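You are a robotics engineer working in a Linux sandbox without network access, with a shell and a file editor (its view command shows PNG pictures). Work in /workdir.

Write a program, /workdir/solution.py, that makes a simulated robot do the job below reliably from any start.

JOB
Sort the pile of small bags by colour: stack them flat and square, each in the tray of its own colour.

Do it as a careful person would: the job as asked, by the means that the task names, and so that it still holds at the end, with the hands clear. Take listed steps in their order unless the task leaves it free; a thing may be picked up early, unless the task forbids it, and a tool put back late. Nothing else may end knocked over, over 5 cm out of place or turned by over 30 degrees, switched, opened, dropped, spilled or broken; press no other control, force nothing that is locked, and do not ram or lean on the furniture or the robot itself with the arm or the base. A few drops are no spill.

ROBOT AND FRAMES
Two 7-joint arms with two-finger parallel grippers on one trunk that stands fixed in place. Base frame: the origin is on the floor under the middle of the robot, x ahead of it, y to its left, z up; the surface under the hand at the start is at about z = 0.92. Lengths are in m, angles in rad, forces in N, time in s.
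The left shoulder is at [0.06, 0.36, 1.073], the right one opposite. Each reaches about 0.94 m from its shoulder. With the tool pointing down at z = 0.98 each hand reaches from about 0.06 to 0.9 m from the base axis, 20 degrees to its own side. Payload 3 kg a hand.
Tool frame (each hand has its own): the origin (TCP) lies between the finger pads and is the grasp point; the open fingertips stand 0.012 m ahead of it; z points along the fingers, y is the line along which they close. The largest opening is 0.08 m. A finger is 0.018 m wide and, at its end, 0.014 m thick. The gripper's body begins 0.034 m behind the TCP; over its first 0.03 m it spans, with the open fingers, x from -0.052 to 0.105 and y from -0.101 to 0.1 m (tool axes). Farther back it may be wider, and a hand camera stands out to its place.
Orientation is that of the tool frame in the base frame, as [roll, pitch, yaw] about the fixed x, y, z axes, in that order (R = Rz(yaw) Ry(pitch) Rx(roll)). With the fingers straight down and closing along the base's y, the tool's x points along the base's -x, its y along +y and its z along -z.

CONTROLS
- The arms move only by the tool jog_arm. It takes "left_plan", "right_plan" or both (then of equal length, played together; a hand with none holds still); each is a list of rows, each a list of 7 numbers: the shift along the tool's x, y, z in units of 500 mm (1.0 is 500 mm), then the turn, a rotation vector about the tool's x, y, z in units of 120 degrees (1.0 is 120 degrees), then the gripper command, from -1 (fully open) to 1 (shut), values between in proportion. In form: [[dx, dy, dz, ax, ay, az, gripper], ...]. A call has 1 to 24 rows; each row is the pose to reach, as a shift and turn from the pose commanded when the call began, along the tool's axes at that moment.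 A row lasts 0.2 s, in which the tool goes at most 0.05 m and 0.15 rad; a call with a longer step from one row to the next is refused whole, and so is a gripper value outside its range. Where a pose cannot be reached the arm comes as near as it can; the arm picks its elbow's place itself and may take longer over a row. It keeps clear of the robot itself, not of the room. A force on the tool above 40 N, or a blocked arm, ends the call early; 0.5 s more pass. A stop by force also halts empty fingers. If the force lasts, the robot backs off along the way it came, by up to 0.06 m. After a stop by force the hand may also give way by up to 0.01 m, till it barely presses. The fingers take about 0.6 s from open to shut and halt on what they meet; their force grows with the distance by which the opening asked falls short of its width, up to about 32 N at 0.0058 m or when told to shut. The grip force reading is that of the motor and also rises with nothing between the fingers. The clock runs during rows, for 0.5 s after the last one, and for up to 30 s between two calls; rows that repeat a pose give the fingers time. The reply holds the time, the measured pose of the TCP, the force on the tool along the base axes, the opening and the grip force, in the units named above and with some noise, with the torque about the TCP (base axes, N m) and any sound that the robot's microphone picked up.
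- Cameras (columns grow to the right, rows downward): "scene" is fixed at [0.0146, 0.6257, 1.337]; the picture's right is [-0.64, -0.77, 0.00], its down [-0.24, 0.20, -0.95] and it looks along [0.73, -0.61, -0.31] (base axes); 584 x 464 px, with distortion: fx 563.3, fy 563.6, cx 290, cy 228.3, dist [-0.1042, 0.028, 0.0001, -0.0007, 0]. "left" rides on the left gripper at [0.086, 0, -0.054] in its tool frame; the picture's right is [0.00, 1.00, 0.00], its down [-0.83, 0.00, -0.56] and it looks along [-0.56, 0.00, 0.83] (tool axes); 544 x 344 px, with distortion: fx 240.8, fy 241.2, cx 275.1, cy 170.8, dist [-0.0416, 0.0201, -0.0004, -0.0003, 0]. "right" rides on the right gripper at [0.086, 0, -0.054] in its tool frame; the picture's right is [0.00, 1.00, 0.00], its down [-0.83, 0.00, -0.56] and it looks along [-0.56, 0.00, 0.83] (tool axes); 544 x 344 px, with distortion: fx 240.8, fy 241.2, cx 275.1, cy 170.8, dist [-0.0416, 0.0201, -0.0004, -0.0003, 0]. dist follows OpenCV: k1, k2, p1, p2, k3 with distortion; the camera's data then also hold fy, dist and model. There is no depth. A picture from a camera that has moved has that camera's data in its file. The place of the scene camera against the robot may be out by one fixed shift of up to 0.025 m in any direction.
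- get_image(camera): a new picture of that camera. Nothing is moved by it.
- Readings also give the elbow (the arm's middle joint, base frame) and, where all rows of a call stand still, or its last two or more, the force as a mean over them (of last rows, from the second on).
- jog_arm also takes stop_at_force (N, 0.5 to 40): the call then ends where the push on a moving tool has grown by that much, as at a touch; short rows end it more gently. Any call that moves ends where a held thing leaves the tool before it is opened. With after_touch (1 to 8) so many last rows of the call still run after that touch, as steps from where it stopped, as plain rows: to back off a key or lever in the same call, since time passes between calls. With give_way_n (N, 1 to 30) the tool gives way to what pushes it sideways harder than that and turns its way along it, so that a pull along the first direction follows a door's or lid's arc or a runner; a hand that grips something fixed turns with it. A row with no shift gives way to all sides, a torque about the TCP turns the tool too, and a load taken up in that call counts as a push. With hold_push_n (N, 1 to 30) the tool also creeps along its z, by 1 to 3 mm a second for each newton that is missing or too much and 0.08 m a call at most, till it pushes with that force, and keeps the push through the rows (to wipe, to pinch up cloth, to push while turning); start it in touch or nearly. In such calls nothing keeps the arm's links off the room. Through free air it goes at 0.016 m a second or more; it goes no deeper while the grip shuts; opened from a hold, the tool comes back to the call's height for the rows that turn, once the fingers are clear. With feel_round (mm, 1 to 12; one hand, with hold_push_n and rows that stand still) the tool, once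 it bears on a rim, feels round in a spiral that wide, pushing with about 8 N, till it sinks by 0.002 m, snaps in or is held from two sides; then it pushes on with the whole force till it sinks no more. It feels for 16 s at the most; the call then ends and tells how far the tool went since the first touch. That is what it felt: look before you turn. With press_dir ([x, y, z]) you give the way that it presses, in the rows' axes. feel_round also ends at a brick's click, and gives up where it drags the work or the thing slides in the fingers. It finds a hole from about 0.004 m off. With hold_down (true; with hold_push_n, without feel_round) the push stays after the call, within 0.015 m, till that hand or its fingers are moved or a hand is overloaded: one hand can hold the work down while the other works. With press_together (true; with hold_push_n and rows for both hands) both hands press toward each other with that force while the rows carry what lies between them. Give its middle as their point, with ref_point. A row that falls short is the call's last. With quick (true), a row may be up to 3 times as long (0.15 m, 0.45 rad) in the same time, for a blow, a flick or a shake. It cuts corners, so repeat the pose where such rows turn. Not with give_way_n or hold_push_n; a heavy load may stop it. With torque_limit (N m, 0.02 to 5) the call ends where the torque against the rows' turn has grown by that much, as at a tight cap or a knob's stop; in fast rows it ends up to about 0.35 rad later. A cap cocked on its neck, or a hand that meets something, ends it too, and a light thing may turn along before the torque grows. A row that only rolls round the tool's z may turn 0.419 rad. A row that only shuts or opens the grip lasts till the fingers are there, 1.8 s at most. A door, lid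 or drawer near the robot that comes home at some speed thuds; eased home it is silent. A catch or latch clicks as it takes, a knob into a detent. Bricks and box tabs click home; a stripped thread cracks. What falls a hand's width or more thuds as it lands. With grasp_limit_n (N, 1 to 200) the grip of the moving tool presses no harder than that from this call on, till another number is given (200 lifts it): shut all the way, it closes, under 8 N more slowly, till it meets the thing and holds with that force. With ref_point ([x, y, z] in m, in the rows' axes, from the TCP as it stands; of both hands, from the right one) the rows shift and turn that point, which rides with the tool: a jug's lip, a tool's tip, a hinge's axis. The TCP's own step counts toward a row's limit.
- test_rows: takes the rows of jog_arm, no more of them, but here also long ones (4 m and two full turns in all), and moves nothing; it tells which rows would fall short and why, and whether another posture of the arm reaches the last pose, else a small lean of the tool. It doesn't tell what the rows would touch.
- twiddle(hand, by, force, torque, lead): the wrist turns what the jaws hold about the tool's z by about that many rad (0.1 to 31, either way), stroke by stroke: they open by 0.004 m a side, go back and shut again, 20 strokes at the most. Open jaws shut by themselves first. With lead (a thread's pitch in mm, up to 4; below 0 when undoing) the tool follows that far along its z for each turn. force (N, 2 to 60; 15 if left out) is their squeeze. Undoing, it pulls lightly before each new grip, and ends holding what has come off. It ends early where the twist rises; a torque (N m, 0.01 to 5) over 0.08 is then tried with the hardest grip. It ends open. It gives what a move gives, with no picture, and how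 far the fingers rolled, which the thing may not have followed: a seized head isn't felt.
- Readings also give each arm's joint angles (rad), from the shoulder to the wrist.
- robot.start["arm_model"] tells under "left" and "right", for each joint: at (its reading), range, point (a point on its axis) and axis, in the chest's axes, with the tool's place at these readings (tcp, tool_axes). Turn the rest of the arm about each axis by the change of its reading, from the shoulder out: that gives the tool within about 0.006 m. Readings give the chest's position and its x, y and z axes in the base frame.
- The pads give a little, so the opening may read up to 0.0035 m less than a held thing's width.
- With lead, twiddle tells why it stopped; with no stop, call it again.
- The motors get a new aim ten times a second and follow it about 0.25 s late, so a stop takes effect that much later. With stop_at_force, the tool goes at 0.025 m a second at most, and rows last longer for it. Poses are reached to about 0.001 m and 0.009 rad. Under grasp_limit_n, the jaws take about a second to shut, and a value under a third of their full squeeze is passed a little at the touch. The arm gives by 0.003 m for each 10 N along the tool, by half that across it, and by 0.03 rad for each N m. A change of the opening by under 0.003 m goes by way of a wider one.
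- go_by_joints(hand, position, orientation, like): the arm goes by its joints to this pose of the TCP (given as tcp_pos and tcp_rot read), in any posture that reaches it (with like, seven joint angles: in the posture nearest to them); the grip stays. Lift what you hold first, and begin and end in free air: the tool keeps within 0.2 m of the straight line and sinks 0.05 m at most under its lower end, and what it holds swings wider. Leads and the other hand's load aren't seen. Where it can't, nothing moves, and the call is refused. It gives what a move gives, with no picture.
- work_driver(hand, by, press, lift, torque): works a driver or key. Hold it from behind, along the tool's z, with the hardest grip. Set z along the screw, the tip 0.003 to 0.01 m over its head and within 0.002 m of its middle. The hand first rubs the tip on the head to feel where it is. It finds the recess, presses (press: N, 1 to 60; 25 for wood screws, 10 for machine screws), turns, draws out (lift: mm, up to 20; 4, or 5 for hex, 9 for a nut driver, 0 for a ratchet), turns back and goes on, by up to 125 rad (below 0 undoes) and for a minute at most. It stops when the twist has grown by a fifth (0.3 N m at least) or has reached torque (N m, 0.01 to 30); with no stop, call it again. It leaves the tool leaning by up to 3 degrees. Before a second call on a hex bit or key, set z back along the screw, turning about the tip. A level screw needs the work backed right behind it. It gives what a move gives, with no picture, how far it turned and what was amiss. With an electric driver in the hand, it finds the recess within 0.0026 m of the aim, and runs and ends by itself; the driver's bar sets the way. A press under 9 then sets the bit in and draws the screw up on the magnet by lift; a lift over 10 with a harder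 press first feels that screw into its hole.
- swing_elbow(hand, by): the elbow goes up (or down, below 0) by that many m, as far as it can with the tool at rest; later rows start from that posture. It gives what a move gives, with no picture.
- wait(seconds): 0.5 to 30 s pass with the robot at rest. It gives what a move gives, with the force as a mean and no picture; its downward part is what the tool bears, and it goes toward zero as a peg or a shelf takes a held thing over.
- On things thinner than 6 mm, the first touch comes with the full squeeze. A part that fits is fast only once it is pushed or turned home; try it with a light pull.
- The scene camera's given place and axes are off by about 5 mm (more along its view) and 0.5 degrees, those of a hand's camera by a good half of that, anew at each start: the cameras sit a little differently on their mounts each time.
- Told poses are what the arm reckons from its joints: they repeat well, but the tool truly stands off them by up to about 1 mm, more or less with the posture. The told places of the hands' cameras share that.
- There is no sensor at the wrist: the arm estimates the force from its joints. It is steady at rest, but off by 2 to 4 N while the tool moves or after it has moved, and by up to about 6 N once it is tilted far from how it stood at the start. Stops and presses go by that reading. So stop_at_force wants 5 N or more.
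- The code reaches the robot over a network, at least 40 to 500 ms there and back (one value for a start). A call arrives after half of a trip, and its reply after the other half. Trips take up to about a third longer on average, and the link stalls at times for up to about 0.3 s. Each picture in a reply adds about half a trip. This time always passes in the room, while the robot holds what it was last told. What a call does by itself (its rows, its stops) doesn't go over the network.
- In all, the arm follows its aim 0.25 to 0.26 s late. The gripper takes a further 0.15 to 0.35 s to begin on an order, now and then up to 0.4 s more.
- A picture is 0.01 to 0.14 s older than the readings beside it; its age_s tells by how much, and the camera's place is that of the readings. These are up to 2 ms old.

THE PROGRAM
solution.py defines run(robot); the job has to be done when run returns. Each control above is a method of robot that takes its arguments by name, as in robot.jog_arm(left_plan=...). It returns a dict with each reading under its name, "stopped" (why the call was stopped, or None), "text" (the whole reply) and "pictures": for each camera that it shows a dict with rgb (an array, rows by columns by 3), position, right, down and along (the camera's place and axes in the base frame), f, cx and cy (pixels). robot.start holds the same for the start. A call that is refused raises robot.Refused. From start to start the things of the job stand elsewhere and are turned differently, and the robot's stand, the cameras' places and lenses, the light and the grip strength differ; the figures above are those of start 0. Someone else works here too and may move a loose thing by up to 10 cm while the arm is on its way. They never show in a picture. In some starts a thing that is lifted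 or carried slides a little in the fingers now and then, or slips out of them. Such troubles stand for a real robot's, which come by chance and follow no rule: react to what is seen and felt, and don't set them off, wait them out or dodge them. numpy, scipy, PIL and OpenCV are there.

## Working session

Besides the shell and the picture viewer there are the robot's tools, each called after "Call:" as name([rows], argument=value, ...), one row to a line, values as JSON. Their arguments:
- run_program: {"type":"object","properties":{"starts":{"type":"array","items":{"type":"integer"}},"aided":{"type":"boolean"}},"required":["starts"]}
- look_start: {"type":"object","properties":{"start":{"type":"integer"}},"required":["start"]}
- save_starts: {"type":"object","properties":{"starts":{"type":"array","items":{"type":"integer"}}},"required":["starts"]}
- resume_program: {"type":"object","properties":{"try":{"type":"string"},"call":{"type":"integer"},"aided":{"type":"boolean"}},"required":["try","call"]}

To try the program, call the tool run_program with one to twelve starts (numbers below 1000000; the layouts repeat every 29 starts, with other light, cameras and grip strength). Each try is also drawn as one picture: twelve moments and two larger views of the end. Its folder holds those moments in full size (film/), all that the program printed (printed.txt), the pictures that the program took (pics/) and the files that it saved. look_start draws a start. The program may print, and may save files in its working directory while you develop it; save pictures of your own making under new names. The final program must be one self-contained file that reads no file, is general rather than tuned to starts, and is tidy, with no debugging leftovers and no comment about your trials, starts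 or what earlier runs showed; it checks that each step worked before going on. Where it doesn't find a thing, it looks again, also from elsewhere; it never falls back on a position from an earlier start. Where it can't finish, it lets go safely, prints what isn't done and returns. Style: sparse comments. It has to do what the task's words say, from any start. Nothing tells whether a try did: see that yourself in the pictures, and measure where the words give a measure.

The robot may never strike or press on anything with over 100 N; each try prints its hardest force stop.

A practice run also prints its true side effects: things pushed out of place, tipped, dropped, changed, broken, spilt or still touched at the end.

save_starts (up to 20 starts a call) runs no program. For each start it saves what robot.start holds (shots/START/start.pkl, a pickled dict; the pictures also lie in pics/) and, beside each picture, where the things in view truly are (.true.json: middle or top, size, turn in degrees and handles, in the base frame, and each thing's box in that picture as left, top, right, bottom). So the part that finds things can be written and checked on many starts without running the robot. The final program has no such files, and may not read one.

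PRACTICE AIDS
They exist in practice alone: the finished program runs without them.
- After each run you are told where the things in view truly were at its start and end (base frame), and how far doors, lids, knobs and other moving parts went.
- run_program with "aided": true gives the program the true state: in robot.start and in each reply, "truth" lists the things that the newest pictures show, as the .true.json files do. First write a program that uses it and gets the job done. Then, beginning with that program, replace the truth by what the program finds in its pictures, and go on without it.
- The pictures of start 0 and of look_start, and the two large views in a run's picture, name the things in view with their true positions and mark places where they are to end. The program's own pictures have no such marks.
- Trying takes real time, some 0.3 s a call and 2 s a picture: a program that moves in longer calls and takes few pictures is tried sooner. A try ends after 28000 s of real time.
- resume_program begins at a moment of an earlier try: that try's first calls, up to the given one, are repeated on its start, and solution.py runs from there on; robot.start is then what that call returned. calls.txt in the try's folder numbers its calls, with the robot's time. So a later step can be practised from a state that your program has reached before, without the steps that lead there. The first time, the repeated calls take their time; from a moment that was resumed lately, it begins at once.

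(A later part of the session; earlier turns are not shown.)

```bash
cd /workdir && cat main.py
```

```text
import numpy as np
from motion import *
from vision import *

RIM, FLOOR, THICK = 0.016, 0.004, 0.002
OVERHANG, FARTHEST = 0.021, 0.045
STROKE, YIELD, PRESS, TIPPING = 0.009, 0.85, 0.002, -12
JAWS, INWARD = 0.05, 0.008
# Laying a hanging bag down: the hand's distance from the bag's far end, its height and its tilt.
LAY_ARC = [(0.056, 0.215, 52), (0.054, 0.184, 52), (0.070, 0.178, 50), (0.090, 0.170, 48),
           (0.114, 0.155, 45), (0.138, 0.130, 42), (0.157, 0.100, 36), (0.171, 0.072, 30)]


class Trouble(Exception):
    pass


class Sorter:
    def __init__(self, robot):
        self.robot = robot
        self.hands = [Hand(side, robot.start) for side in ('left', 'right')]
        self.out = set(self.hands)
        self.trays = {}
        self.stacked = dict.fromkeys(PAINT, 0)
        self.askew = set()  # the colours whose stack could not be made square
        self.undone = set()
        self.pile = None
        self.front = None  # the foremost point of what lies under the top bag
        self.misses = 0  # failed grips on the top bag

    # Moving and looking

    def play(self, ways, step=0.048):
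        plans = {hand: hand.poses(way, step) for hand, way in ways.items()}
        length = max(map(len, plans.values()))
        plans = {hand: plan + plan[-1:] * (length - len(plan)) for hand, plan in plans.items()}
        for first in range(0, length, 24):
            part = {hand: plan[first:first + 24] for hand, plan in plans.items()}
            rows = {hand.side + '_plan': [hand.row(pose) for pose in poses] for hand, poses in part.items()}
            try:
                reply = self.robot.jog_arm(**rows)
            except self.robot.Refused as refusal:
                raise Trouble(f'a move was refused: {refusal}')
            for hand in self.hands:
                hand.read(reply)
            short = reply['stopped'] or any(np.linalg.norm(hand.pos - poses[-1][0]) > 0.008 for hand, poses in part.items())
            dbg.moved(reply, part, short)  #D
            for hand, poses in part.items():
                hand.aim = (hand.pos, hand.rot, SHUT if hand.holding() else min(hand.gap, OPEN)) if short else poses[-1]
            if short:
                self.out |= set(part)
                raise Trouble('an arm was stopped on its way')

    def way_home(self, hand):
        _, y, z = hand.aim[0]
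        return [to(np.array([0.44, hand.sign * max(hand.sign * y, -0.1), max(z, 1.2)]), gap=OPEN),
                to(np.array([0.42, hand.sign * 0.45, 1.25]))]

    def move(self, hand, *way, step=0.048):
        """Moves one hand; the other one makes room first."""
        ways = {other: self.way_home(other) for other in self.out - {hand}}
        ways[hand] = [to(rows=5)] * len(ways) + list(way)
        self.out = {hand}
        self.play(ways, step)

    def take_posture(self, hand, angles):
        """Rearranges the joints of an empty hand's arm; straight ways let them drift."""
        pos, rot, gap = hand.aim
        with suppress(self.robot.Refused):
            dbg.log('   posture', np.round(hand.joints, 2), np.round(angles, 2))  #D
            hand.read(self.robot.go_by_joints(hand=hand.side, position=pos.tolist(), like=angles.tolist(),
                                              orientation=Rotation.from_matrix(rot).as_euler('xyz').tolist()))
            dbg.calls_ok(hand, angles)  #D
        dbg.refused(hand)  #D
        if np.linalg.norm(hand.pos - pos) > 0.004:
            hand.aim = (hand.pos, hand.rot, gap)

    def line_up(self, hand, way):
        """Takes the posture from which a way is easiest, unless the present one does about as well."""
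        best = min(map(hand.posture, np.linspace(-1.5, 1.5, 11)), key=lambda angles: hand.strain(angles, way))
        dbg.log('   strain %.2f %.2f' % (hand.strain(hand.joints, way), hand.strain(best, way)))  #D
        if hand.strain(hand.joints, way) > hand.strain(best, way) + 0.1:
            self.take_posture(hand, best)

    def attempt(self, hand, *way):
        """Moves a hand as far as it gets."""
        with suppress(Trouble):
            self.play({hand: way})

    def back_off(self):
        """Lets go, lifts the fingers clear and frees the joints."""
        for hand in list(self.out):
            if hand.holding():
                self.attempt(hand, to(gap=OPEN), to())
            self.attempt(hand, to(hand.aim[0] - 0.04 * hand.aim[1][:, 2]), to(gap=OPEN))
            self.attempt(hand, to(at(hand.aim[0], max(hand.aim[0][2], TABLE + 0.25))))
            if hand.pos[2] > TABLE + 0.12:
                self.take_posture(hand, hand.posture())

    def look(self, hand):
        return View(self.robot.get_image(camera=hand.side)['pictures'][hand.side], hand.mount)

    # Finding the things

    def overview(self, x, y):
        """Both hands' views of the table from high up."""
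        self.out = set(self.hands)
        self.play({hand: [to(np.array([x, hand.pos[1], 1.27]), gap=OPEN),
                          to(np.array([x, hand.sign * y, 1.27]), hand.frame(hand.sign * np.pi / 2))] for hand in self.hands})
        return [self.look(hand) for hand in self.hands]

    def survey(self):
        """Finds the trays and the pile, and gives the top bag's colour."""
        for x, y in ((0.42, 0.25), (0.48, 0.18), (0.36, 0.33)):
            views = self.overview(x, y)
            anywhere = Rect([0.7, 0, TABLE + RIM], 0, TRAY)
            for colour in PAINT:
                found = [self.find_tray(view, colour, view.search(view.tray(colour), anywhere, 0.45, 0.6, cell=0.005))
                         for view in views]
                tray = max(found, key=lambda rect: rect.score)
                dbg.tray('survey', colour, tray)  #D
                if tray.score > 0.3:
                    self.trays[colour] = tray
            piles = [self.find_pile(view) for view in views]
            colour, bag = max(filter(None, piles), key=lambda pile: pile[1].score, default=(None, None))
            if len(self.trays) == len(PAINT) and bag and bag.score > 0.4:
                dbg.bag('survey', colour, bag)  #D
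                self.pile = bag
                return colour
        raise Trouble('the pile and the three trays were not all found')

    def find_tray(self, view, colour, guess, reach=0.02):
        guess = Rect(at(guess.centre, TABLE + RIM), guess.yaw, TRAY)
        return view.fit(view.paint[colour], view.search(view.tray(colour), guess, reach, 0.05 + 2 * reach), 0.001)

    def find_pile(self, view):
        """The colour and place of the largest bag outside the trays, at whatever height."""
        for colour, patch in view.patches(TABLE + 0.04, self.trays.values())[:1]:
            centre = view.origin + (patch.centre - view.origin) / np.sqrt(patch.score)
            if patch.score > 0.6 and centre[2] > TABLE - 0.02:
                return colour, view.find_bag(colour, Rect(centre, patch.yaw, BAG), 0.03, 0.2, loose=0.02)

    def over_pile(self, hand):
        """The pose for a look at the pile, leaning outward as far as the arm's reach asks."""
        for lean in range(0, 30, 5):
            pos = self.pile.point(-0.04, hand.sign * (0.025 + 0.002 * lean)) + 0.14 * UP
            rot = hand.frame(self.pile.yaw, 0, lean)
            if hand.slack(pos, rot) > 0.03:
                break
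        return to(hand.within_reach(pos, rot)[0], rot, OPEN)

    def calibrate(self, hand, colour):
        """Corrects the hand's camera by three views of the top bag, which also gives the pile's height."""
        for _ in range(3):
            above = hand.within_reach(self.pile.centre + [-0.055, 0, 0.16], hand.frame(hand.sign * np.pi / 2))
            aslant = hand.within_reach(self.pile.point(-0.14, hand.sign * 0.02) + 0.1 * UP, hand.frame(self.pile.yaw, 35))
            views = []
            for leg in (above, self.over_pile(hand), aslant):
                self.move(hand, leg)
                views.append(self.look(hand))
            mount, bag = find_mount(views, colour, self.pile)
            dbg.bag('calibrate %s %s' % (hand.side, np.round(mount * 1e3, 1)), colour, bag)  #D
            if bag.score > 0.7:
                hand.mount, self.pile = mount, bag
                return
            colour, self.pile = self.find_pile(views[1]) or (colour, self.pile)
        raise Trouble('the top bag could not be measured')

    def top_bag(self, hand):
        """Looks at the pile. Gives the view, and the top bag's colour and place if one is left."""
        for _ in range(3):
            self.move(hand, self.over_pile(hand))
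            if abs(hand.joints[2]) > 0.6:
                self.take_posture(hand, hand.posture())
            view = self.look(hand)
            patches = [patch for patch in view.patches(self.pile.centre[2], self.trays.values())
                       if patch[1].score > 0.25 and np.linalg.norm(patch[1].centre - self.pile.centre) < 0.16]
            if not patches:
                return view, None, None
            colour, patch = patches[0]
            bag = view.find_bag(colour, Rect(patch.centre, patch.yaw, BAG), 0.04, 0.25, far=0.3)
            dbg.bag('top', colour, bag, view.fit(view.bag[colour], bag, 0.01))  #D
            along, across = self.pile.local(bag.centre)
            slid = FARTHEST * (self.front is not None)
            if -0.015 - slid < along < 0.035 and abs(across) < 0.03 and bag.score > 0.3:
                return view, colour, bag
            self.pile, self.front = bag, None
        raise Trouble('the top bag of the pile could not be made out')

    def carrier(self, colour):
        tray = self.trays[colour]
        return max(self.hands, key=lambda hand: hand.slack(at(tray.point(0.045), TABLE + 0.22), hand.frame(tray.yaw, 52)))

    def inspect(self, hand, colour, *first):
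        """Looks into a tray from close by and notes where it stands."""
        for reach in (0.03, 0.12, 0.12):
            tray = self.trays[colour]
            pos, rot, _, _ = hand.within_reach(tray.point(-0.08) + 0.16 * UP, hand.frame(tray.yaw, 20, -8))
            self.move(hand, *first, to(pos, rot, OPEN))
            first, view = (), self.look(hand)
            found = self.find_tray(view, colour, tray, reach)
            dbg.tray('inspect', colour, found, view.fit(view.paint[colour], found, 0.01))  #D
            if found.score > 0.25:
                self.trays[colour] = found
            if found.score > 0.5:
                return view
        raise Trouble(f'the {colour} tray could not be made out')

    # Taking a bag

    def inch(self, hand, bag, length, press):
        """Arches the top bag between the fingertips, then lifts the near one, so that it springs toward the robot.

        The two fingers push against each other, so the bags below hardly move. They stay over
        the box that bears the pile, and off the bag's handle.
        """
        level, tipped = hand.frame(bag.yaw), hand.frame(bag.yaw, TIPPING)
        strokes = int(np.ceil(length / YIELD / STROKE))
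        gap = OPEN - 2 * length / YIELD / strokes
        borne = min(bag.local(self.pile.centre)[0], bag.local(self.front)[0] + 0.095)
        way = []
        for done in np.arange(strokes) * length / strokes:
            middle = bag.point(min(borne, 0.01 - done)) - press * UP
            tcp, pivot = middle + TIP * UP, middle + (gap / 2 + FINGER_THICKNESS) * bag.along
            raised = pivot + tipped @ level.T @ (tcp - pivot)
            way += [to(tcp + 0.014 * UP, level, OPEN, 2), to(tcp + 0.004 * UP), to(tcp), to(),
                    to(gap=gap), to(raised, tipped, rows=2), to(), to(raised + 0.016 * UP)]
        try:
            self.move(hand, *way, self.over_pile(hand))
        except Trouble:
            self.back_off()
            self.move(hand, self.over_pile(hand))

    def follow(self, view, colour, bag, shift):
        """Finds the top bag again after it may have come nearer by up to `shift`."""
        found = view.find_bag(colour, Rect(bag.point(-shift / 2), bag.yaw, BAG), 0.012 + shift / 2, 0.15, far=0)
        if found.score < 0.3:
            raise Trouble('the top bag was lost from sight')
        return found

    def slide_out(self, hand, before, colour, bag):
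        """Works the top bag toward the robot till its edge stands clear of the others, but not off the pile."""
        press = PRESS
        for _ in range(6):
            missing = min(OVERHANG - bag.local(self.front)[0] - BAG[0] / 2, FARTHEST - bag.local(self.pile.centre)[0])
            if missing <= 0:
                return bag
            length = min(missing + 0.005, 0.03)
            self.inch(hand, bag, length, press)
            view = self.look(hand)
            moved = self.follow(view, colour, bag, length)
            share = -bag.local(moved.centre)[0] / length
            follower = view.follower(before, moved)
            dbg.slide(press, colour, moved, length, share, follower, self.front)  #D
            if share < 0.1 and press > PRESS:
                break
            if follower is not None:
                self.front = min(self.front, follower, key=lambda point: point @ bag.along)
            bag, press = moved, PRESS + 0.001 * (share < 0.6)
        raise Trouble('the top bag would not slide off the others')

    def lip(self, hand, bag, ahead, up, tilt, rows=1):
        """The leg that brings the lower finger's pad so far ahead of and above the bag's near edge."""
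        rot = hand.frame(bag.yaw, tilt)
        pad = bag.point(ahead - BAG[0] / 2, -hand.sign * INWARD) + (up - THICK / 2) * UP
        return to(pad + (0.015 - TIP) * rot[:, 2] + JAWS / 2 * hand.sign * rot[:, 1], rot, JAWS, rows)

    def grip(self, hand, colour, bag):
        """Slips the lower finger under the overhanging edge, raises it and shuts. Tells whether it holds just one bag."""
        lip, deeper = partial(self.lip, hand, bag), 0.003 * min(self.misses, 2)
        way = [lip(-0.025, 0.03, 30), lip(-0.012, -deeper, 30, 2), lip(0.003, -deeper, 30, 2), lip(0.008, 0.022, 45, 3)]
        self.line_up(hand, [*way, *self.lift(hand, bag), self.over_tray(hand, colour), *self.arc(hand, self.place(colour))])
        self.move(hand, *way, to(), to(gap=SHUT), to())
        dbg.log('   gap', hand.gap)  #D
        if 0.001 < hand.gap < 1.2 * THICK:
            return True
        self.move(hand, to(gap=JAWS), to(rows=2), lip(-0.012, 0.005, 30, 3), lip(-0.03, 0.005, 30), lip(-0.03, 0.05, 30))
        return False

    def slider(self, colour):
        """The hand that carries a bag also slides it out, unless that is at the end of its reach."""
        def slack(hand):
            return hand.slack(self.pile.point(0.012) + 0.02 * UP, hand.frame(self.pile.yaw, TIPPING))

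        carrier = self.carrier(colour)
        return carrier if slack(carrier) > 0.05 else max(self.hands, key=slack)

    def take(self, slider, hand, before, colour, bag):
        """Gets the near edge of the top bag, and of no other, into the hand."""
        if self.front is None:
            self.front = before.pile_front(bag)
        bag = self.slide_out(slider, before, colour, bag)
        if slider is not hand:
            self.move(hand, self.over_pile(hand))
            bag = self.follow(self.look(hand), colour, bag, 0.01)
            dbg.bag('again', colour, bag)  #D
        if not self.grip(hand, colour, bag):
            self.front, self.misses = bag.point(0.01 - BAG[0] / 2), self.misses + 1
            raise Trouble('the top bag could not be gripped')
        self.front, self.misses = None, 0
        return bag

    # Putting it down

    def lift(self, hand, bag):
        return [to(bag.point(along, -hand.sign * INWARD) + up * UP, hand.frame(bag.yaw, 50))
                for along, up in ((-0.04, 0.12), (0, 0.2))]

    def over_tray(self, hand, colour):
        tray = self.trays[colour]
        return to(tray.point(-0.12, -hand.sign * INWARD) + 0.24 * UP, hand.frame(tray.yaw, 50))

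    def arc(self, hand, place):
        end = place.point(BAG[0] / 2, -hand.sign * INWARD)
        return [to(end - back * place.along + up * UP, hand.frame(place.yaw, tilt)) for back, up, tilt in LAY_ARC]

    def hover(self, hand, colour, *first):
        """Brings the hanging bag to its tray and makes sure that the tray still stands there."""
        for _ in range(4):
            tray = self.trays[colour]
            self.move(hand, *first, self.over_tray(hand, colour))
            if not hand.holding():
                raise Trouble('a bag slipped out')
            first, view = (), self.look(hand)
            found = max((self.find_tray(view, colour, tray, reach) for reach in (0.006, 0.12)), key=lambda rect: rect.score)
            dbg.tray('hover gap %.4f' % hand.gap, colour, found)  #D
            if found.score > 0.12:
                if np.abs(tray.local(found.centre)).max() < 0.005 and abs(found.yaw - tray.yaw) < 0.04:
                    return
                self.trays[colour] = found
        raise Trouble(f'the {colour} tray is not where it was')

    def lay(self, hand, place):
        """Sets the hanging bag's far end down and rolls the rest after it; gives the way to let go and leave."""
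        arc = self.arc(hand, place)
        self.move(hand, arc[0], to(rows=2), to(*arc[1][:2], rows=2), *arc[2:], step=0.04)
        if not hand.holding():
            raise Trouble('a bag slipped out')
        self.move(hand, to(gap=OPEN))
        return to(hand.aim[0] - 0.03 * place.along + 0.012 * UP, rows=2)

    def place(self, colour):
        """Where the top of a tray's stack should be."""
        tray = self.trays[colour]
        return Rect(at(tray.centre, TABLE + FLOOR + THICK * self.stacked[colour]), tray.yaw, BAG)

    def stroke(self, hand, place, off):
        """Draws a bag that lies `off` its place onto it with a fingertip."""
        rot = hand.frame(place.yaw, 15)
        tip = TIP * rot[:, 2] - hand.sign * FINGER_THICKNESS * rot[:, 1]
        end = hand.within_reach(place.centre - tip - PRESS * UP, rot)[0]
        start = end + place.point(*off) - place.centre
        self.move(hand, to(start + 0.025 * UP, rot, SHUT), to(start + 0.004 * UP, rows=2), to(start), to(),
                  to(end, rows=4), to(), to(end + 0.03 * UP))

    def straighten(self, hand, colour, *first):
        """Checks that the bag just laid lies in the middle of its tray, and strokes it there if not."""
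        for strokes_left in reversed(range(1 if colour in self.askew else 4)):
            view = self.inspect(hand, colour, *first)
            first, place = (), self.place(colour)
            excess = view.excess(colour, place)
            dbg.stack(colour, place, excess)  #D
            if excess.max() < 0.008 or not strokes_left:
                break
            self.stroke(hand, place, np.clip(excess, 0, 0.014) @ SIDES)
        if excess.max() > 0.008 or excess.min() < -0.02:
            self.askew.add(colour)

    def carry(self, hand, colour, bag):
        """Lays the gripped bag into its tray, or back on the pile if that fails."""
        try:
            self.hover(hand, colour, *self.lift(hand, bag))
            leave = self.lay(hand, self.place(colour))
        except Trouble:
            dbg.log('CARRY TROUBLE', __import__('sys').exc_info()[1], hand.joints)  #D
            if hand.holding():
                self.attempt(hand, to(at(hand.pos, self.pile.centre[2] + 0.22)))
                self.move(hand, self.lay(hand, self.pile))
            raise
        self.pile.centre[2] -= THICK
        self.stacked[colour] += 1
        self.straighten(hand, colour, leave)

    # The whole job

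    def prepare(self):
        colour = self.survey()
        heights = []
        for hand in self.hands:
            self.calibrate(hand, colour)
            heights.append(self.pile.centre[2])
            for own in PAINT:
                if self.carrier(own) is hand:
                    self.inspect(hand, own)
        self.pile.centre[2] = np.mean(heights)

    def sort_one(self):
        """Brings the top bag to its tray, and tells whether there was one."""
        hand = max(self.hands, key=lambda hand: hand in self.out)
        view, colour, bag = self.top_bag(hand)
        if colour and self.slider(colour) is not hand:
            hand = self.slider(colour)
            view, colour, bag = self.top_bag(hand)
        if colour is None:
            self.review()
            return False
        carrier = self.carrier(colour)
        dbg.log('==', colour, carrier.side, 'slider', hand.side, 't', dbg.time)  #D
        self.carry(carrier, colour, self.take(hand, carrier, view, colour, bag))
        return True

    def review(self):
        """Looks over the whole table for bags that are still outside the trays."""
        height = self.pile.centre[2]
        for view in self.overview(0.48, 0.18):
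            _, bag = self.find_pile(view) or (None, None)
            if bag and bag.score > 0.4 and abs(bag.centre[2] - height) < 0.01:
                self.pile = Rect(at(bag.centre, height), bag.yaw, BAG)
                raise Trouble('bags are left on the pile')
            dbg.log('left over', [(c, round(p.score, 2), p.centre.round(2).tolist()) for c, p in view.patches(TABLE, self.trays.values())[:3]])  #D
            self.undone |= {f'a {colour} bag lies outside the trays'
                            for colour, patch in view.patches(TABLE, self.trays.values()) if patch.score > 0.2}

    def persist(self, step):
        """Runs a step, and again after trouble."""
        for tries_left in reversed(range(5)):
            try:
                return step()
            except Trouble:
                dbg.log('TROUBLE', __import__('sys').exc_info()[1])  #D
                self.back_off()
                if not tries_left:
                    raise

    def park(self):
        for hand in list(self.out):
            for _ in range(3):
                try:
                    self.play({hand: self.way_home(hand)})
                    break
                except Trouble:
                    self.back_off()


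def run(robot):
    robot = dbg.wrap(robot)  #D
    sorter = Sorter(robot)
    try:
        sorter.persist(sorter.prepare)
        while sorter.persist(sorter.sort_one):
            pass
    except Trouble as trouble:
        sorter.undone.add(f'the pile is not sorted, as {trouble}')
    dbg.final()  #D
    sorter.park()
    for fault in sorted(sorter.undone | {f'the {colour} stack is not square' for colour in sorter.askew}):
        print('Not done:', fault)
    dbg.log('end', dbg.time)  #D
```

```bash
cd /workdir && cat kinsim.py && cat mc.py && cat vision.py && cat build.py && cat dbg.py | head -150
```

```text
"""The program's motions on a kinematic robot, with true positions in place of vision."""
import sys, pickle, importlib, inspect, numpy as np
from scipy.spatial.transform import Rotation as Rot
from kin import Kin, truth
from mimic import nearest
np.set_printoptions(precision=2, suppress=True, linewidth=170)
def fast_ik(K, p, R, q):
    return K.ik(p, R, q, it=12, margin=0.0)
class Robot:
    class Refused(Exception): pass
    def __init__(r, st):
        r.start = st; r.K = {s: Kin(st, s) for s in ('left', 'right')}
        r.q = {s: np.array(st[s + '_joint angles']) for s in r.K}
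        r.cmd = {s: (np.array(st[s + '_tcp_pos']), Rot.from_euler('xyz', st[s + '_tcp_rot']).as_matrix()) for s in r.K}
        r.gap = dict(left=0.08, right=0.08); r.hist = []; r.events = []; r.gos = 0; r.sink = r.dev = 0
    def reply(r, extra={}):
        o = dict(stopped=None, text='', **extra)
        for s, K in r.K.items():
            p, M = K.fk(r.q[s])[:2]
            o.update({s + '_tcp_pos': p, s + '_tcp_rot': Rot.from_matrix(M).as_euler('xyz'), s + '_finger_gap': max(r.gap[s], 0.0018), s + '_joint angles': r.q[s].tolist()})
        return o
    def tag(r):
        return next(f.function for f in inspect.stack(0)[2:] if f.function not in ('play', 'move', 'jog', 'tag'))
    def jog_arm(r, **kw):
        tag = r.tag(); extra = {}
        for k, rows in kw.items():
            s = k[:-5]; P, M = r.cmd[s]; K = r.K[s]; p0, r0 = P, M; q = r.q[s]; short = False
            for w in rows:
                p, m = P + M @ np.array(w[:3]) * 0.5, M @ Rot.from_rotvec(np.array(w[3:6]) * np.radians(120)).as_matrix()
                d = Rot.from_matrix(r0.T @ m).as_rotvec(); n = 1 + (np.linalg.norm(p - p0) > 0.015 or np.linalg.norm(d) > 0.05); qq = q
                for t in np.arange(1, n + 1) / n:
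                    q, e = fast_ik(K, p0 + t * (p - p0), r0 @ Rot.from_rotvec(t * d).as_matrix(), q)
                r.hist.append((s, tag, q, e, np.abs(q - qq).max(), K.fk(q)[2])); p0, r0 = p, m; r.gap[s] = (1 - w[6]) * 0.04
                short |= e > 0.004
            r.q[s] = q; r.cmd[s] = (p, m) if e < 0.004 else K.fk(q)[:2]
            if short: r.events.append((s, tag, 'SHORT' if e > 0.004 else 'mid', q.round(2).tolist())); extra[s + ' hand out of reach, approached as far as the arm can'] = ''
        return r.reply(extra)
    def go_by_joints(r, hand, position, orientation, like):
        M = Rot.from_euler('xyz', orientation).as_matrix(); r.gos += 1
        q, e = nearest(r.K[hand], np.array(position), M, like)
        if e > 0.002: r.events.append((hand, 'go refused')); raise r.Refused('no')
        P = np.array([r.K[hand].fk(r.q[hand] + t * (q - r.q[hand]))[0] for t in np.linspace(0, 1, 21)])
        r.sink = max(r.sink, min(P[0, 2], P[-1, 2]) - P[:, 2].min()); r.dev = max(r.dev, np.linalg.norm(P - np.linspace(P[0], P[-1], 21), axis=1).max())
        r.q[hand] = q; r.cmd[hand] = (np.array(position), M)
        return r.reply()
def simulate(S, n, shift=(0, 0, 0), start=None):
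    st = pickle.load(open(f'shots/{start or n}/start.pkl', 'rb')); T = truth(n % 29); bags = []
    for t in T:
        if 'bag' in t['name']:
            o = np.array(t['own_corners']); v = o[2] - o[1] + o[3] - o[0]
            bags.append([t['name'].split()[1], S.Rect(S.at(o.mean(0), t['centre'][2] + 0.0008) + [*shift[:2], 0], np.arctan2(v[1], v[0]) + shift[2], S.BAG, 1)])
    bags.sort(key=lambda b: b[1].centre[2])
    trays = {t['name'].split()[0]: S.Rect(S.at(t['centre'], 0.936), np.radians((t['yaw'] + 180) % 180 - 90), S.TRAY, 1) for t in T if t['name'].endswith(' tray')}
    assert len(trays) == 3
    top = lambda: S.Rect(bags[-1][1].centre, bags[-1][1].yaw, S.BAG, 1)
    class V:
        def patches(v, z, masked=()): return [(bags[-1][0], top())] if bags else []
        def find_bag(v, *a, **k): return top()
        def pile_front(v, bag): return bag.point(min([bag.local(b.point(-0.1, y))[0] for _, b in bags for y in (-0.025, 0.025)]))
        def follower(v, *a): return None
        def excess(v, *a): return np.zeros(4)
        def search(v, *a, **k): return None
        def tray(v, c): return None
    S.find_mount = lambda *a: (np.zeros(6), top())
    base = getattr(S, 'Base', None) or S.Sorter; S.Base = base
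    class Sorter(base):
        def look(s, hand): return V()
        def find_tray(s, view, colour, *a): return trays[colour]
        def find_pile(s, view): return (bags[-1][0], top()) if bags else None
        def inch(s, hand, bag, length, press):
            base.inch(s, hand, bag, length, press); bags[-1][1] = S.Rect(bag.point(-0.95 * length), bag.yaw, S.BAG, 1)
        def straighten(s, *a):
            bags.pop(); base.straighten(s, *a)
    S.Sorter = Sorter
    R = Robot(st); S.run(R)
    return R, len(bags)
def report(n, R, left):
    out = []
    for s in ('left', 'right'):
        H = [h for h in R.hist if h[0] == s]; Q = np.array([h[2] for h in H]); rng = R.K[s].rng
        m = np.minimum(Q - rng[:, 0], rng[:, 1] - Q).min(0)
        out.append('%s m%.2f(j%d) q5 %.2f q6 %5.2f dq %.2f e%4.1f el %.2f' % (s[0], m.min(), m.argmin() + 1, np.abs(Q[:, 4]).max(), Q[:, 5].min(), max(h[4] for h in H), 1e3 * max(h[3] for h in H), min(h[5][3][2] for h in H)))
    print('%3s' % str(n), 'left', left, 'go %2d sink %2.0f dev %2.0f' % (R.gos, R.sink * 1e3, R.dev * 1e3), ' | '.join(out), R.events[:2], len(R.events) or '', flush=True)
if __name__ == '__main__':
    S = importlib.import_module(sys.argv[1])
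    for n in (map(int, sys.argv[2:]) if sys.argv[2:] else range(29)):
        report(n, *simulate(S, n))
import sys, io, contextlib, importlib, numpy as np, kinsim
S = importlib.import_module(sys.argv[1]); rng = np.random.default_rng(int(sys.argv[2])); N = int(sys.argv[3]); bad = 0
crit = [2, 3, 5, 6, 7, 13, 14, 16, 18, 23, 24, 25, 26, 27, 11, 19, 8]
for i in range(N):
    n = crit[i % len(crit)]; sh = np.r_[rng.uniform(-0.015, 0.015, 2), rng.uniform(-0.1, 0.1)]
    with contextlib.redirect_stdout(io.StringIO()): R, left = kinsim.simulate(S, n, sh)
    if left or R.events: bad += 1; print(n, sh.round(3), 'left', left, len(R.events), R.events[:2], flush=True)
print('runs', N, 'with events', bad)
import cv2
import numpy as np
from scipy.optimize import least_squares
from scipy.spatial.transform import Rotation
from motion import UP, heading, at

TABLE = 0.92
BAG = np.array([0.200, 0.150, 0.002])
TRAY = np.array([0.232, 0.178, 0.016])
# Hue in degrees, then the chroma above which it is a tray, and a bag (opponent axes of log colour).
PAINT = {'red': (44, 0.45, 1.13), 'green': (168, 0.22, 0.72), 'blue': (233, 0.16, 0.6)}
INLIER = 1.3
SIDES = np.array([[-1, 0], [1, 0], [0, -1], [0, 1]])


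class Rect:
    """The top of a level slab; its length runs along its heading, away from the robot."""

    def __init__(self, centre, yaw, shape, score=0.0):
        self.centre, self.yaw, self.shape, self.score = np.array(centre, float), yaw, shape, score
        self.size = np.array(shape[:2])
        self.along, self.across = heading(yaw), heading(yaw + np.pi / 2)

    def point(self, along, across=0.0):
        return self.centre + np.multiply.outer(along, self.along) + np.multiply.outer(across, self.across)

    def local(self, points):
        return (points - self.centre) @ np.c_[self.along, self.across]

    def outline(self):
        """Points on the four sides and their outward normals, in the rectangle's own axes."""
        spread = np.linspace(-0.44, 0.44, 23)
        normals = np.repeat(SIDES, len(spread), axis=0)
        return (normals / 2 + normals[:, ::-1] * np.tile(spread, 4)[:, None]) * self.size, normals

    def levels(self, eye, normals):
        """The height of the silhouette on each side: a side that faces the eye shows down to its foot."""
        return self.centre[2] - 0.75 * self.shape[2] * (normals @ self.local(eye) > np.abs(normals) @ self.size / 2)

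    def errors(self, eye, rays, normals):
        """How far outside their sides the rays land, in units of 0.6 mm, with outliers damped."""
        hits = eye + rays * ((self.levels(eye, normals) - eye[2]) / rays[:, 2])[:, None]
        off = ((self.local(hits) * normals).sum(1) - np.abs(normals) @ self.size / 2) / 0.0006
        return np.sign(off) * np.sqrt(np.log1p(off ** 2))


class View:
    """A picture with its camera, and where it shows bags and trays of each colour."""

    def __init__(self, picture, mount):
        self.picture = picture
        self.origin, self.axes = self.camera(mount)
        self.rgb = cv2.GaussianBlur(picture['rgb'].astype(np.float32), (0, 0), 0.7)
        opponent = np.log(self.rgb + 8) @ np.float32([[0.707, 0.408], [-0.707, 0.408], [0, -0.816]])
        x, y = np.mgrid[0.3:0.95:0.01, -0.5:0.5:0.01]
        table = self.sample(opponent, np.dstack([x, y, np.full_like(x, TABLE)]), 9.0).reshape(-1, 2)
        grey = table[np.linalg.norm(table, axis=1) < 0.3]
        opponent -= np.median(grey, axis=0) if len(grey) > 20 else 0
        chroma = np.linalg.norm(opponent, axis=2)
        hue = np.degrees(np.arctan2(opponent[..., 1], opponent[..., 0]))
        overexposure = np.clip((self.rgb.max(axis=2) - 190) / 40, 0, 1)
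        self.coloured = np.float32(chroma > 0.35)
        self.bag, self.paint = {}, {}
        for colour, (middle, low, high) in PAINT.items():
            match = np.abs((hue - middle + 180) % 360 - 180) < (16 if colour == 'red' else 30)
            self.bag[colour] = np.float32(match & (chroma > high * (1 - 0.35 * overexposure)))
            self.paint[colour] = np.float32(match & (chroma > low))
        self.bags = sum(self.bag.values())

    def tray(self, colour):
        return self.paint[colour] - self.bag[colour] / 2

    def camera(self, mount):
        axes = np.array([self.picture[name] for name in ('right', 'down', 'along')])
        return self.picture['position'] + mount[:3] @ axes, Rotation.from_rotvec(mount[3:]).as_matrix() @ axes

    def pixels(self, points):
        local = (points - self.origin) @ self.axes.T
        flat = local[..., :2] / np.maximum(local[..., 2:], 1e-3)
        radius = np.minimum((flat ** 2).sum(-1, keepdims=True), 4)
        k1, k2 = self.picture['dist'][:2]
        focal = self.picture['f'], self.picture['fy']
        return flat * (1 + k1 * radius + k2 * radius ** 2) * focal + (self.picture['cx'], self.picture['cy'])

    def sample(self, image, points, unseen=0.0):
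        where = np.float32(self.pixels(points))
        return cv2.remap(image, where[..., 0], where[..., 1], cv2.INTER_LINEAR, borderValue=(unseen,) * 3)

    def patches(self, z, masked=()):
        """The patches of bag colour on the plane at height z, largest first, as (colour, rectangle)."""
        cell = 0.003
        x, y = np.mgrid[0.2:1.0:cell, -0.6:0.6:cell]
        points = np.dstack([x, y, np.full_like(x, z)])
        free = np.ones(x.shape, bool)
        for rect in masked:
            landed = self.origin + (points - self.origin) * (rect.centre[2] - self.origin[2]) / (z - self.origin[2])
            free &= (np.abs(rect.local(landed)) > rect.size / 2).any(-1)
        found = []
        for colour, mask in self.bag.items():
            top = cv2.morphologyEx(np.uint8(free & (self.sample(mask, points) > 0.5)), cv2.MORPH_OPEN, np.ones((7, 7)))
            count, labels = cv2.connectedComponents(top)
            for label in range(1, count):
                cells = points[labels == label]
                middle, size, angle = cv2.minAreaRect(np.float32(cells[:, :2] * 1000))
                yaw = np.radians((angle + 90 * (size[0] < size[1]) + 90) % 180 - 90)
                shape, share = [max(size) / 1000, min(size) / 1000, 0], len(cells) * cell ** 2 / BAG[:2].prod()
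                found.append((colour, Rect(at(np.array(middle) / 1000, z), yaw, shape, share)))
        return sorted(found, key=lambda patch: -patch[1].score)

    def search(self, mask, guess, reach, turn, cell=0.002, far=1.0):
        """The place near the guess where a rectangle of its size fits the mask best; `far` weighs its far side."""
        nx, ny = np.round(guess.size / cell / 2).astype(int) + 3
        x, y = np.mgrid[-nx:nx + 1, -ny:ny + 1] * cell
        depth = np.minimum(guess.size[0] / 2 - np.abs(x), guess.size[1] / 2 - np.abs(y)) / cell
        rim = np.where(np.abs(depth) < 3.1, np.clip(depth, -1, 1), 0) * np.where(x > guess.size[0] / 2 - 4 * cell, far, 1)
        kernel = rim / rim[rim > 0].sum() + 2 * (depth > 1) / (depth > 1).sum()
        more = int(reach / cell)
        x, y = np.mgrid[-nx - more:nx + more + 1, -ny - more:ny + more + 1] * cell
        best = Rect(guess.centre, guess.yaw, guess.shape, -np.inf)
        for yaw in guess.yaw + np.linspace(-turn, turn, 1 + 2 * int(turn / cell / 12)):
            frame = Rect(guess.centre, yaw, guess.shape)
            scores = cv2.matchTemplate(self.sample(mask, frame.point(x, y), 0.5), np.float32(kernel), cv2.TM_CCORR)
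            _, score, _, (j, i) = cv2.minMaxLoc(scores)
            if score - 2 > best.score:
                best = Rect(frame.point((i - more) * cell, (j - more) * cell), yaw, guess.shape, score - 2)
        return best

    def edges(self, mask, rect, reach):
        """Rays, in the camera's axes, to where the mask ends near each point of the outline."""
        spots, normals = rect.outline()
        steps = np.arange(-reach - 0.003, reach + 0.003, 0.0004)
        lines = spots[:, None] + steps[:, None] * normals[:, None]
        points = rect.point(lines[..., 0], lines[..., 1])
        points[..., 2] = rect.levels(self.origin, normals)[:, None]
        inside = self.sample(mask, points, np.nan)
        change = np.linalg.norm(np.gradient(self.sample(self.rgb, points), axis=1), axis=2)
        weight = np.nan_to_num(inside[:, :-12] * (1 - inside[:, 12:])) * change[:, 6:-6] ** 2
        found = (weight.max(1) > 0.3) & ~np.isnan(inside).any(1)
        weight *= np.abs(np.arange(weight.shape[1]) - weight.argmax(1)[:, None]) <= 4
        hits = np.einsum('ij,ijk->ik', weight, points[:, 6:-6])[found] / weight.sum(1)[found, None]
        return (hits - self.origin) @ self.axes.T, normals[found]

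    def fit(self, mask, rect, loose=0.0001):
        """Settles a rectangle on the edges of the mask; its height may change by about `loose`."""
        height = rect.centre[2]
        for reach in (0.005, 0.003):
            rays, normals = self.edges(mask, rect, reach)

            def misfit(p):
                off = Rect(p[:3], p[3], rect.shape).errors(self.origin, rays @ self.axes, normals)
                return np.r_[off, (p[2] - height) / loose, (p[:2] - rect.centre[:2]) / 0.02, (p[3] - rect.yaw) / 0.2]

            best = least_squares(misfit, [*rect.centre, rect.yaw], x_scale=0.001)
            rect = Rect(best.x[:3], best.x[3], rect.shape, np.sum(np.abs(best.fun[:-4]) < INLIER) / len(rect.outline()[0]))
        return rect

    def find_bag(self, colour, guess, reach, turn, loose=0.0001, far=1.0):
        return self.fit(self.bag[colour], self.search(self.bag[colour], guess, reach, turn, far=far), loose)

    def excess(self, colour, place):
        """How far the bags of a colour reach past each of the four sides of their place."""
        spots, normals = place.outline()
        lines = spots[:, None] + np.arange(-0.0295, 0.03, 0.001)[:, None] * normals[:, None]
        covered = self.sample(self.bag[colour], place.point(lines[..., 0], lines[..., 1])).mean(1)
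        return 0.06 * np.median(covered.reshape(4, -1), axis=1) - 0.03

    def pile_front(self, bag):
        """The point of the pile or its box that is nearest to the robot, on the middle of the top bag's width."""
        x, y = np.mgrid[-0.15:-0.09:0.001, -0.025:0.026:0.005]
        covered = self.sample(self.coloured, bag.point(x, y)).max(1) > 0.5
        return bag.point(x[covered.argmax(), 0] if covered.any() else -BAG[0] / 2)

    def follower(self, before, bag):
        """The foremost point of a lower bag that has come along with the top one since the earlier view."""
        x, y = np.mgrid[-0.13:-0.06:0.001, -0.11:0.11:0.001]
        points = bag.point(x, y)
        old = cv2.dilate(before.sample(before.bags, points, 1.0), np.ones((11, 11))) > 0.5
        own = (x > -BAG[0] / 2 - 0.004) & (np.abs(y) < BAG[1] / 2 + 0.003)
        new = (self.sample(self.bags, points) > 0.5) & ~old & ~own
        new = cv2.morphologyEx(np.uint8(new), cv2.MORPH_OPEN, np.ones((3, 3))) > 0
        return bag.point(x[new].min()) if new.sum() > 25 else None


def find_mount(views, colour, bag):
    """The camera correction with which several views of one bag agree."""
    mount = np.zeros(6)
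    doubt = np.repeat([0.003, 0.005], 3)
    for loose in (0.02, 0.003):
        for view in views:
            view.origin, view.axes = view.camera(mount)
        edges = [view.edges(view.bag[colour], view.find_bag(colour, bag, 0.02, 0.1, loose), 0.003) for view in views]

        def misfit(p):
            rect, cameras = Rect(p[6:9], p[9], BAG), [view.camera(p[:6]) for view in views]
            off = [rect.errors(origin, rays @ axes, normals) for (origin, axes), (rays, normals) in zip(cameras, edges)]
            return np.concatenate([*off, 3 * p[:6] / doubt])

        best = least_squares(misfit, [*mount, *bag.centre, bag.yaw], x_scale=0.001)
        mount, bag = best.x[:6], Rect(best.x[6:9], best.x[9], BAG, np.mean(np.abs(best.fun[:-6]) < INLIER))
    return mount, bag
import re,sys
final = 'final' in sys.argv
head='''"""Sorts a pile of flat bags by colour into three trays.

The top bag is worked out over the pile's edge by arching it between the fingertips and letting it
spring forward. It is gripped by that edge, so that it gets no crease, and rolled down into its tray.
"""
from contextlib import suppress
from functools import partial

import cv2
import numpy as np
from scipy.optimize import least_squares
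from scipy.spatial.transform import Rotation

'''
parts=[]
for f in ['motion.py','vision.py']+([] if final else ['dbg.py'])+['main.py']+[a for a in sys.argv[1:] if a.endswith('.py')]:
    L=[l for l in open(f).read().splitlines() if not re.match(r'(import (cv2|numpy)|from (scipy|motion|vision))',l) and not (final and l.endswith('#D'))]
    parts.append('\n'.join(L).strip('\n'))
open('solution.py','w').write(head+'\n\n\n'.join(parts)+'\n')
import json, re, time as _time
class Dbg:
    def __init__(s): s.f = None; s.time = 0; s.calls = 1; s.truth = []; s.seen = {}
    def log(s, *a):
        if s.f is None: s.f = open('log.txt', 'w', buffering=1)
        s.f.write(' '.join(map(str, a)) + '\n')
    def wrap(s, robot):
        s.tf = open('truth.jsonl', 'w', buffering=1); s.robot = robot
        class Proxy:
            start = robot.start; Refused = robot.Refused
            def __getattr__(p, name):
                def call(**kw):
                    r = getattr(robot, name)(**kw); s.calls += 1; s.time = r.get('time', s.time)
                    if name == 'get_image':
                        s.note(r.get('truth', []))
                        s.tf.write(json.dumps(dict(n=s.calls, cam=kw['camera'], t=s.time, truth=r.get('truth', []))) + '\n')
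                    return r
                return call
        s.note(robot.start.get('truth', []))
        return Proxy()
    def note(s, truth):
        s.truth = list({(t['name'], tuple(t['centre'])): t for t in s.truth * (s.time - getattr(s, 'tt', -9) < 0.9) + truth}.values()); s.tt = s.time
        for t in truth:
            if 'bag' not in t['name'] and 'carton' not in t['name']:
                old = s.seen.get(t['name'])
                if old is not None and np.linalg.norm(np.subtract(old, t['centre'])) > 0.0025: s.log('!! MOVED', t['name'], old, t['centre'], s.time)
                s.seen[t['name']] = t['centre']
    def moved(s, reply, part, short):
        first = reply['text'].split('time:')[0].strip()
        extra = [l for l in reply['text'].splitlines() if 'heard' in l]
        if short: s.log('!! SHORT', s.calls, reply['stopped'], [l for l in reply['text'].splitlines() if not re.match(r'(left_|right_|chest|time)', l)])
        if first or extra: s.log('!! TEXT', s.calls, first[:300], extra)
        for h, p in part.items():
            off = (h.pos - p[-1][0]) * 1e3
            s.tf.write(json.dumps(dict(n=s.calls, side=h.side, off=off.round(2).tolist(), aim=p[-1][0].round(3).tolist(), q=reply[h.side + '_joint angles'], F=reply[h.side + '_contact_force'])) + '\n')
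            if np.abs(off).max() > 2.5: s.log('!! OFF', s.calls, h.side, off.round(1), reply[h.side + '_joint angles'])
    ok = False
    def calls_ok(s, hand, angles):
        s.ok = True
        if np.abs(np.subtract(hand.joints, angles)).max() > 0.1: s.log('!! POSTURE differs', np.round(hand.joints, 2))
    def refused(s, hand):
        if not s.ok: s.log('!! REFUSED go_by_joints')
        s.ok = False
    def bags(s, near=None, r=0.1):
        out = []
        for t in s.truth:
            if 'bag' in t['name']:
                o = np.array(t['own_corners']); v = o[2] - o[1] + o[3] - o[0]
                b = Rect(at(o.mean(0), t['centre'][2] + 0.0008), np.arctan2(v[1], v[0]), BAG); b.t = t; b.colour = t['name'].split()[1]
                if near is None or np.hypot(*(b.centre - near)[:2]) < r: out.append(b)
        return sorted(out, key=lambda b: -b.centre[2])
    def err(s, T, r):
        d = T.local(r.centre) * 1e3
        return '[%.1f %.1f %.1f] %.1f' % (*d, (r.centre[2] - T.centre[2]) * 1e3, (np.degrees(r.yaw - T.yaw) + 90) % 180 - 90)
    def pos(s, r): return '(%.3f %.3f %.4f) %.1f' % (*r.centre, np.degrees(r.yaw))
    def bag(s, tag, colour, r, free=None):
        B = s.bags(r.centre); s.last = B
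        s.log('  ', s.calls, tag, colour, 's%.2f' % r.score, 'err ' + s.err(B[0], r) + (' WRONG' if B[0].colour != colour else '') if B else s.pos(r), 'free dz %.1f' % ((free.centre[2] - r.centre[2]) * 1e3) if free else '')
    def truetray(s, colour):
        for t in s.truth:
            if t['name'] == colour + ' tray': return Rect(at(t['centre'], 0.936), np.radians((t['yaw'] + 180) % 180 - 90), TRAY)
    def tray(s, tag, colour, r, free=None):
        T = s.truetray(colour)
        s.log('  ', s.calls, tag, colour, 's%.2f' % r.score, 'err ' + s.err(T, r) if T else s.pos(r), 'free dz %.1f' % ((free.centre[2] - r.centre[2]) * 1e3) if free else '')
    def slide(s, press, colour, r, length, share, follower, rest):
        B = s.bags(r.centre); sh = []
        if B and s.last:
            for b in B[:5]:
                o = min(s.last, key=lambda q: abs(q.centre[2] - b.centre[2]) + (q.colour != b.colour)); sh.append(round(o.local(b.centre)[0] * 1e3))
        over = min([B[0].local(b.point(-0.1))[0] + 0.1 for b in B[1:]], default=1) if B else 0
        s.log('  ', s.calls, 'slide press %.1f len %.0f share %.2f s%.2f' % (press * 1e3, length * 1e3, share, r.score), 'follower', None if follower is None else round((r.local(follower)[0] + 0.1) * 1e3),
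              'over %.0f' % ((r.local(rest)[0] + 0.1) * 1e3), ('true %.0f' % (over * 1e3), sh, s.err(B[0], r), 'droop %.0f top %.0f' % ((B[0].t['own_corners'][2][2] - np.mean(B[0].t['own_corners'][:2], 0)[2]) * 1e3, (B[0].t['top_z'] - B[0].t['own_corners'][2][2]) * 1e3)) if B else '')
    def ends(s, tag, colour):
        T = s.truetray(colour); B = s.bags(T.centre) if T else []
        if B: s.log('  ', s.calls, tag, [(np.r_[T.local(np.array(q)), q[2] - 0.924] * 1e3).round().astype(int).tolist() for q in B[0].t['own_corners']])
    OFFS = []
    def shifted(s, place):
        if not s.OFFS: return place
        a, b, y = s.OFFS.pop(0); s.log('   SHIFT', a, b, y)
        return Rect(place.point(a / 1e3, b / 1e3), place.yaw + np.radians(y), BAG)
    def stack(s, colour, tray, excess):
        T = s.truetray(colour); B = s.bags(tray.centre)
        s.log('  ', s.calls, 'stack', np.round(excess * 1e3).astype(int).tolist(), 'TRUE', ' | '.join('%s %s top %.3f' % (b.colour[0], s.err(T, b), b.t['top_z']) for b in B) if T else '')
    def final(s):
        for colour in PAINT:
            T = s.truetray(colour)
            if T: s.log('FINAL', colour, ' | '.join('%s %s top %.3f open %.2f' % (b.colour[0], s.err(T, b), b.t['top_z'], b.t['lies_open']) for b in s.bags(T.centre)))
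dbg = Dbg()
```

```bash
cd /workdir && python3 build.py final && cp solution.py cand.py && time python3 mc.py cand 1 85 | tail -40
```

```text
14 [-0.01  0.   -0.07] left 0 1 [('right', 'hover', 'mid', [0.99, 0.22, -0.59, 1.85, -0.65, 0.38, -0.59])]
runs 85 with events 1
real	5m5.078s
user	5m4.:00s
sys	0m0.192s
```

```bash
cd /workdir && nproc && time python3 kinsim.py cand
```

```text
2
  0 left 0 go  3 sink 134 dev 135 l m0.22(j4) q5 1.50 q6  0.12 dq 0.41 e 0.4 el 1.23 | r m0.82(j4) q5 1.24 q6  0.29 dq 0.34 e 0.2 el 1.27 [] 
  1 left 0 go  3 sink  7 dev  7 l m0.55(j4) q5 1.50 q6  0.29 dq 0.39 e 0.2 el 1.27 | r m0.55(j4) q5 1.30 q6  0.11 dq 0.33 e 0.4 el 1.25 [] 
  2 left 0 go  5 sink  0 dev 71 l m0.13(j4) q5 2.08 q6  0.09 dq 0.40 e 0.3 el 1.28 | r m0.75(j6) q5 1.00 q6  0.17 dq 0.29 e 0.3 el 1.23 [] 
  3 left 0 go  7 sink  4 dev 49 l m0.00(j4) q5 1.85 q6  0.07 dq 0.32 e 0.3 el 1.27 | r m0.72(j6) q5 1.06 q6  0.14 dq 0.27 e 0.3 el 1.32 [] 
  4 left 0 go  3 sink  5 dev  7 l m0.40(j4) q5 1.19 q6  0.34 dq 0.35 e 0.3 el 1.26 | r m0.49(j4) q5 1.47 q6  0.13 dq 0.36 e 0.3 el 1.25 [] 
  5 left 0 go 10 sink  5 dev  5 l m0.57(j4) q5 1.03 q6  0.16 dq 0.35 e 0.3 el 1.23 | r m0.21(j6) q5 1.10 q6 -0.37 dq 0.28 e 0.3 el 1.28 [] 
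  6 left 0 go 16 sink 69 dev 72 l m0.56(j4) q5 1.04 q6  0.25 dq 0.29 e 0.3 el 1.28 | r m0.28(j6) q5 1.98 q6 -0.29 dq 0.71 e 0.4 el 1.20 [] 
  7 left 0 go 12 sink  0 dev 50 l m0.00(j4) q5 1.91 q6  0.09 dq 0.45 e 0.3 el 1.27 | r m0.79(j4) q5 1.05 q6  0.35 dq 0.28 e 0.2 el 1.24 [] 
  8 left 0 go  6 sink  3 dev 48 l m0.14(j4) q5 1.73 q6 -0.03 dq 0.35 e 0.3 el 1.23 | r m0.75(j4) q5 1.19 q6  0.23 dq 0.27 e 0.2 el 1.28 [] 
  9 left 0 go  3 sink 98 dev 99 l m0.46(j4) q5 1.42 q6  0.19 dq 0.34 e 0.3 el 1.21 | r m0.47(j4) q5 1.66 q6  0.22 dq 0.39 e 0.3 el 1.28 [] 
 10 left 0 go  3 sink  4 dev  4 l m0.38(j4) q5 1.58 q6  0.16 dq 0.42 e 0.2 el 1.27 | r m0.63(j4) q5 1.22 q6  0.13 dq 0.28 e 0.4 el 1.25 [] 
 11 left 0 go  6 sink  0 dev 52 l m0.16(j4) q5 1.79 q6  0.06 dq 0.38 e 0.3 el 1.27 | r m0.69(j4) q5 1.09 q6  0.20 dq 0.27 e 0.2 el 1.31 [] 
 12 left 0 go  4 sink 157 dev 159 l m0.25(j4) q5 1.49 q6  0.08 dq 0.53 e 0.3 el 1.26 | r m0.54(j4) q5 1.46 q6  0.16 dq 0.36 e 0.3 el 1.31 [] 
 13 left 0 go  7 sink  0 dev 35 l m0.05(j4) q5 1.99 q6  0.07 dq 0.34 e 0.4 el 1.25 | r m0.79(j4) q5 1.07 q6  0.33 dq 0.27 e 0.3 el 1.26 [] 
 14 left 0 go 11 sink  0 dev 59 l m0.04(j4) q5 2.08 q6  0.05 dq 0.79 e 0.3 el 1.27 | r m0.55(j4) q5 0.92 q6  0.36 dq 0.39 e 0.3 el 1.21 [] 
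 15 left 0 go  5 sink  2 dev 62 l m0.28(j4) q5 1.33 q6  0.08 dq 0.31 e 0.3 el 1.28 | r m0.49(j4) q5 1.43 q6  0.16 dq 0.35 e 0.3 el 1.33 [] 
 16 left 0 go 11 sink  0 dev 57 l m0.01(j4) q5 2.02 q6  0.22 dq 0.49 e 0.2 el 1.26 | r m0.77(j4) q5 1.05 q6  0.43 dq 0.28 e 0.2 el 1.25 [] 
 17 left 0 go  4 sink  4 dev  4 l m0.29(j4) q5 1.41 q6 -0.11 dq 0.39 e 0.3 el 1.27 | r m0.71(j4) q5 1.28 q6  0.18 dq 0.29 e 0.3 el 1.23 [] 
 18 left 0 go 13 sink  0 dev 59 l m0.00(j4) q5 2.05 q6  0.22 dq 0.52 e 0.3 el 1.26 | r m0.79(j4) q5 0.94 q6  0.36 dq 0.28 e 0.3 el 1.26 [] 
 19 left 0 go  5 sink  0 dev 57 l m0.14(j4) q5 1.83 q6  0.15 dq 0.38 e 0.3 el 1.23 | r m0.77(j4) q5 1.19 q6  0.30 dq 0.27 e 0.2 el 1.28 [] 
 20 left 0 go  6 sink 123 dev 124 l m0.22(j4) q5 1.44 q6 -0.01 dq 0.36 e 0.3 el 1.21 | r m0.67(j4) q5 1.29 q6  0.24 dq 0.30 e 0.2 el 1.28 [] 
 21 left 0 go  4 sink  2 dev 66 l m0.29(j4) q5 1.40 q6  0.08 dq 0.33 e 0.3 el 1.27 | r m0.56(j4) q5 1.42 q6  0.16 dq 0.34 e 0.2 el 1.32 [] 
 22 left 0 go  5 sink  0 dev 60 l m0.30(j4) q5 1.33 q6  0.08 dq 0.30 e 0.3 el 1.28 | r m0.39(j4) q5 1.27 q6  0.09 dq 0.29 e 0.3 el 1.31 [] 
 23 left 0 go 15 sink 57 dev 60 l m0.46(j4) q5 1.50 q6  0.11 dq 0.44 e 0.3 el 1.25 | r m0.64(j4) q5 1.76 q6  0.19 dq 0.29 e 0.4 el 1.23 [] 
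 24 left 0 go  6 sink  0 dev 52 l m0.00(j4) q5 1.78 q6  0.06 dq 0.55 e 0.3 el 1.27 | r m0.73(j4) q5 1.16 q6  0.23 dq 0.27 e 0.2 el 1.32 [] 
 25 left 0 go  8 sink 28 dev 28 l m0.58(j4) q5 1.04 q6  0.17 dq 0.35 e 0.3 el 1.23 | r m0.21(j6) q5 1.94 q6 -0.37 dq 0.42 e 0.3 el 1.27 [] 
 26 left 0 go  6 sink  0 dev 51 l m0.58(j4) q5 1.15 q6  0.09 dq 0.27 e 0.3 el 1.28 | r m0.14(j4) q5 2.13 q6  0.09 dq 0.39 e 0.3 el 1.31 [] 
 27 left 0 go  9 sink  0 dev 60 l m0.04(j4) q5 2.07 q6  0.06 dq 0.67 e 0.3 el 1.27 | r m0.74(j6) q5 1.03 q6  0.16 dq 0.27 e 0.2 el 1.30 [] 
 28 left 0 go  5 sink 134 dev 136 l m0.21(j4) q5 1.48 q6  0.06 dq 0.34 e 0.3 el 1.26 | r m0.58(j4) q5 1.28 q6  0.17 dq 0.31 e 0.2 el 1.32 [] 
real	1m40.257s
user	1m40.325s
sys	0m0.092s
```

```bash
cd /workdir && python3 build.py && python3 -c "import solution"
```

```text
(no output)
```

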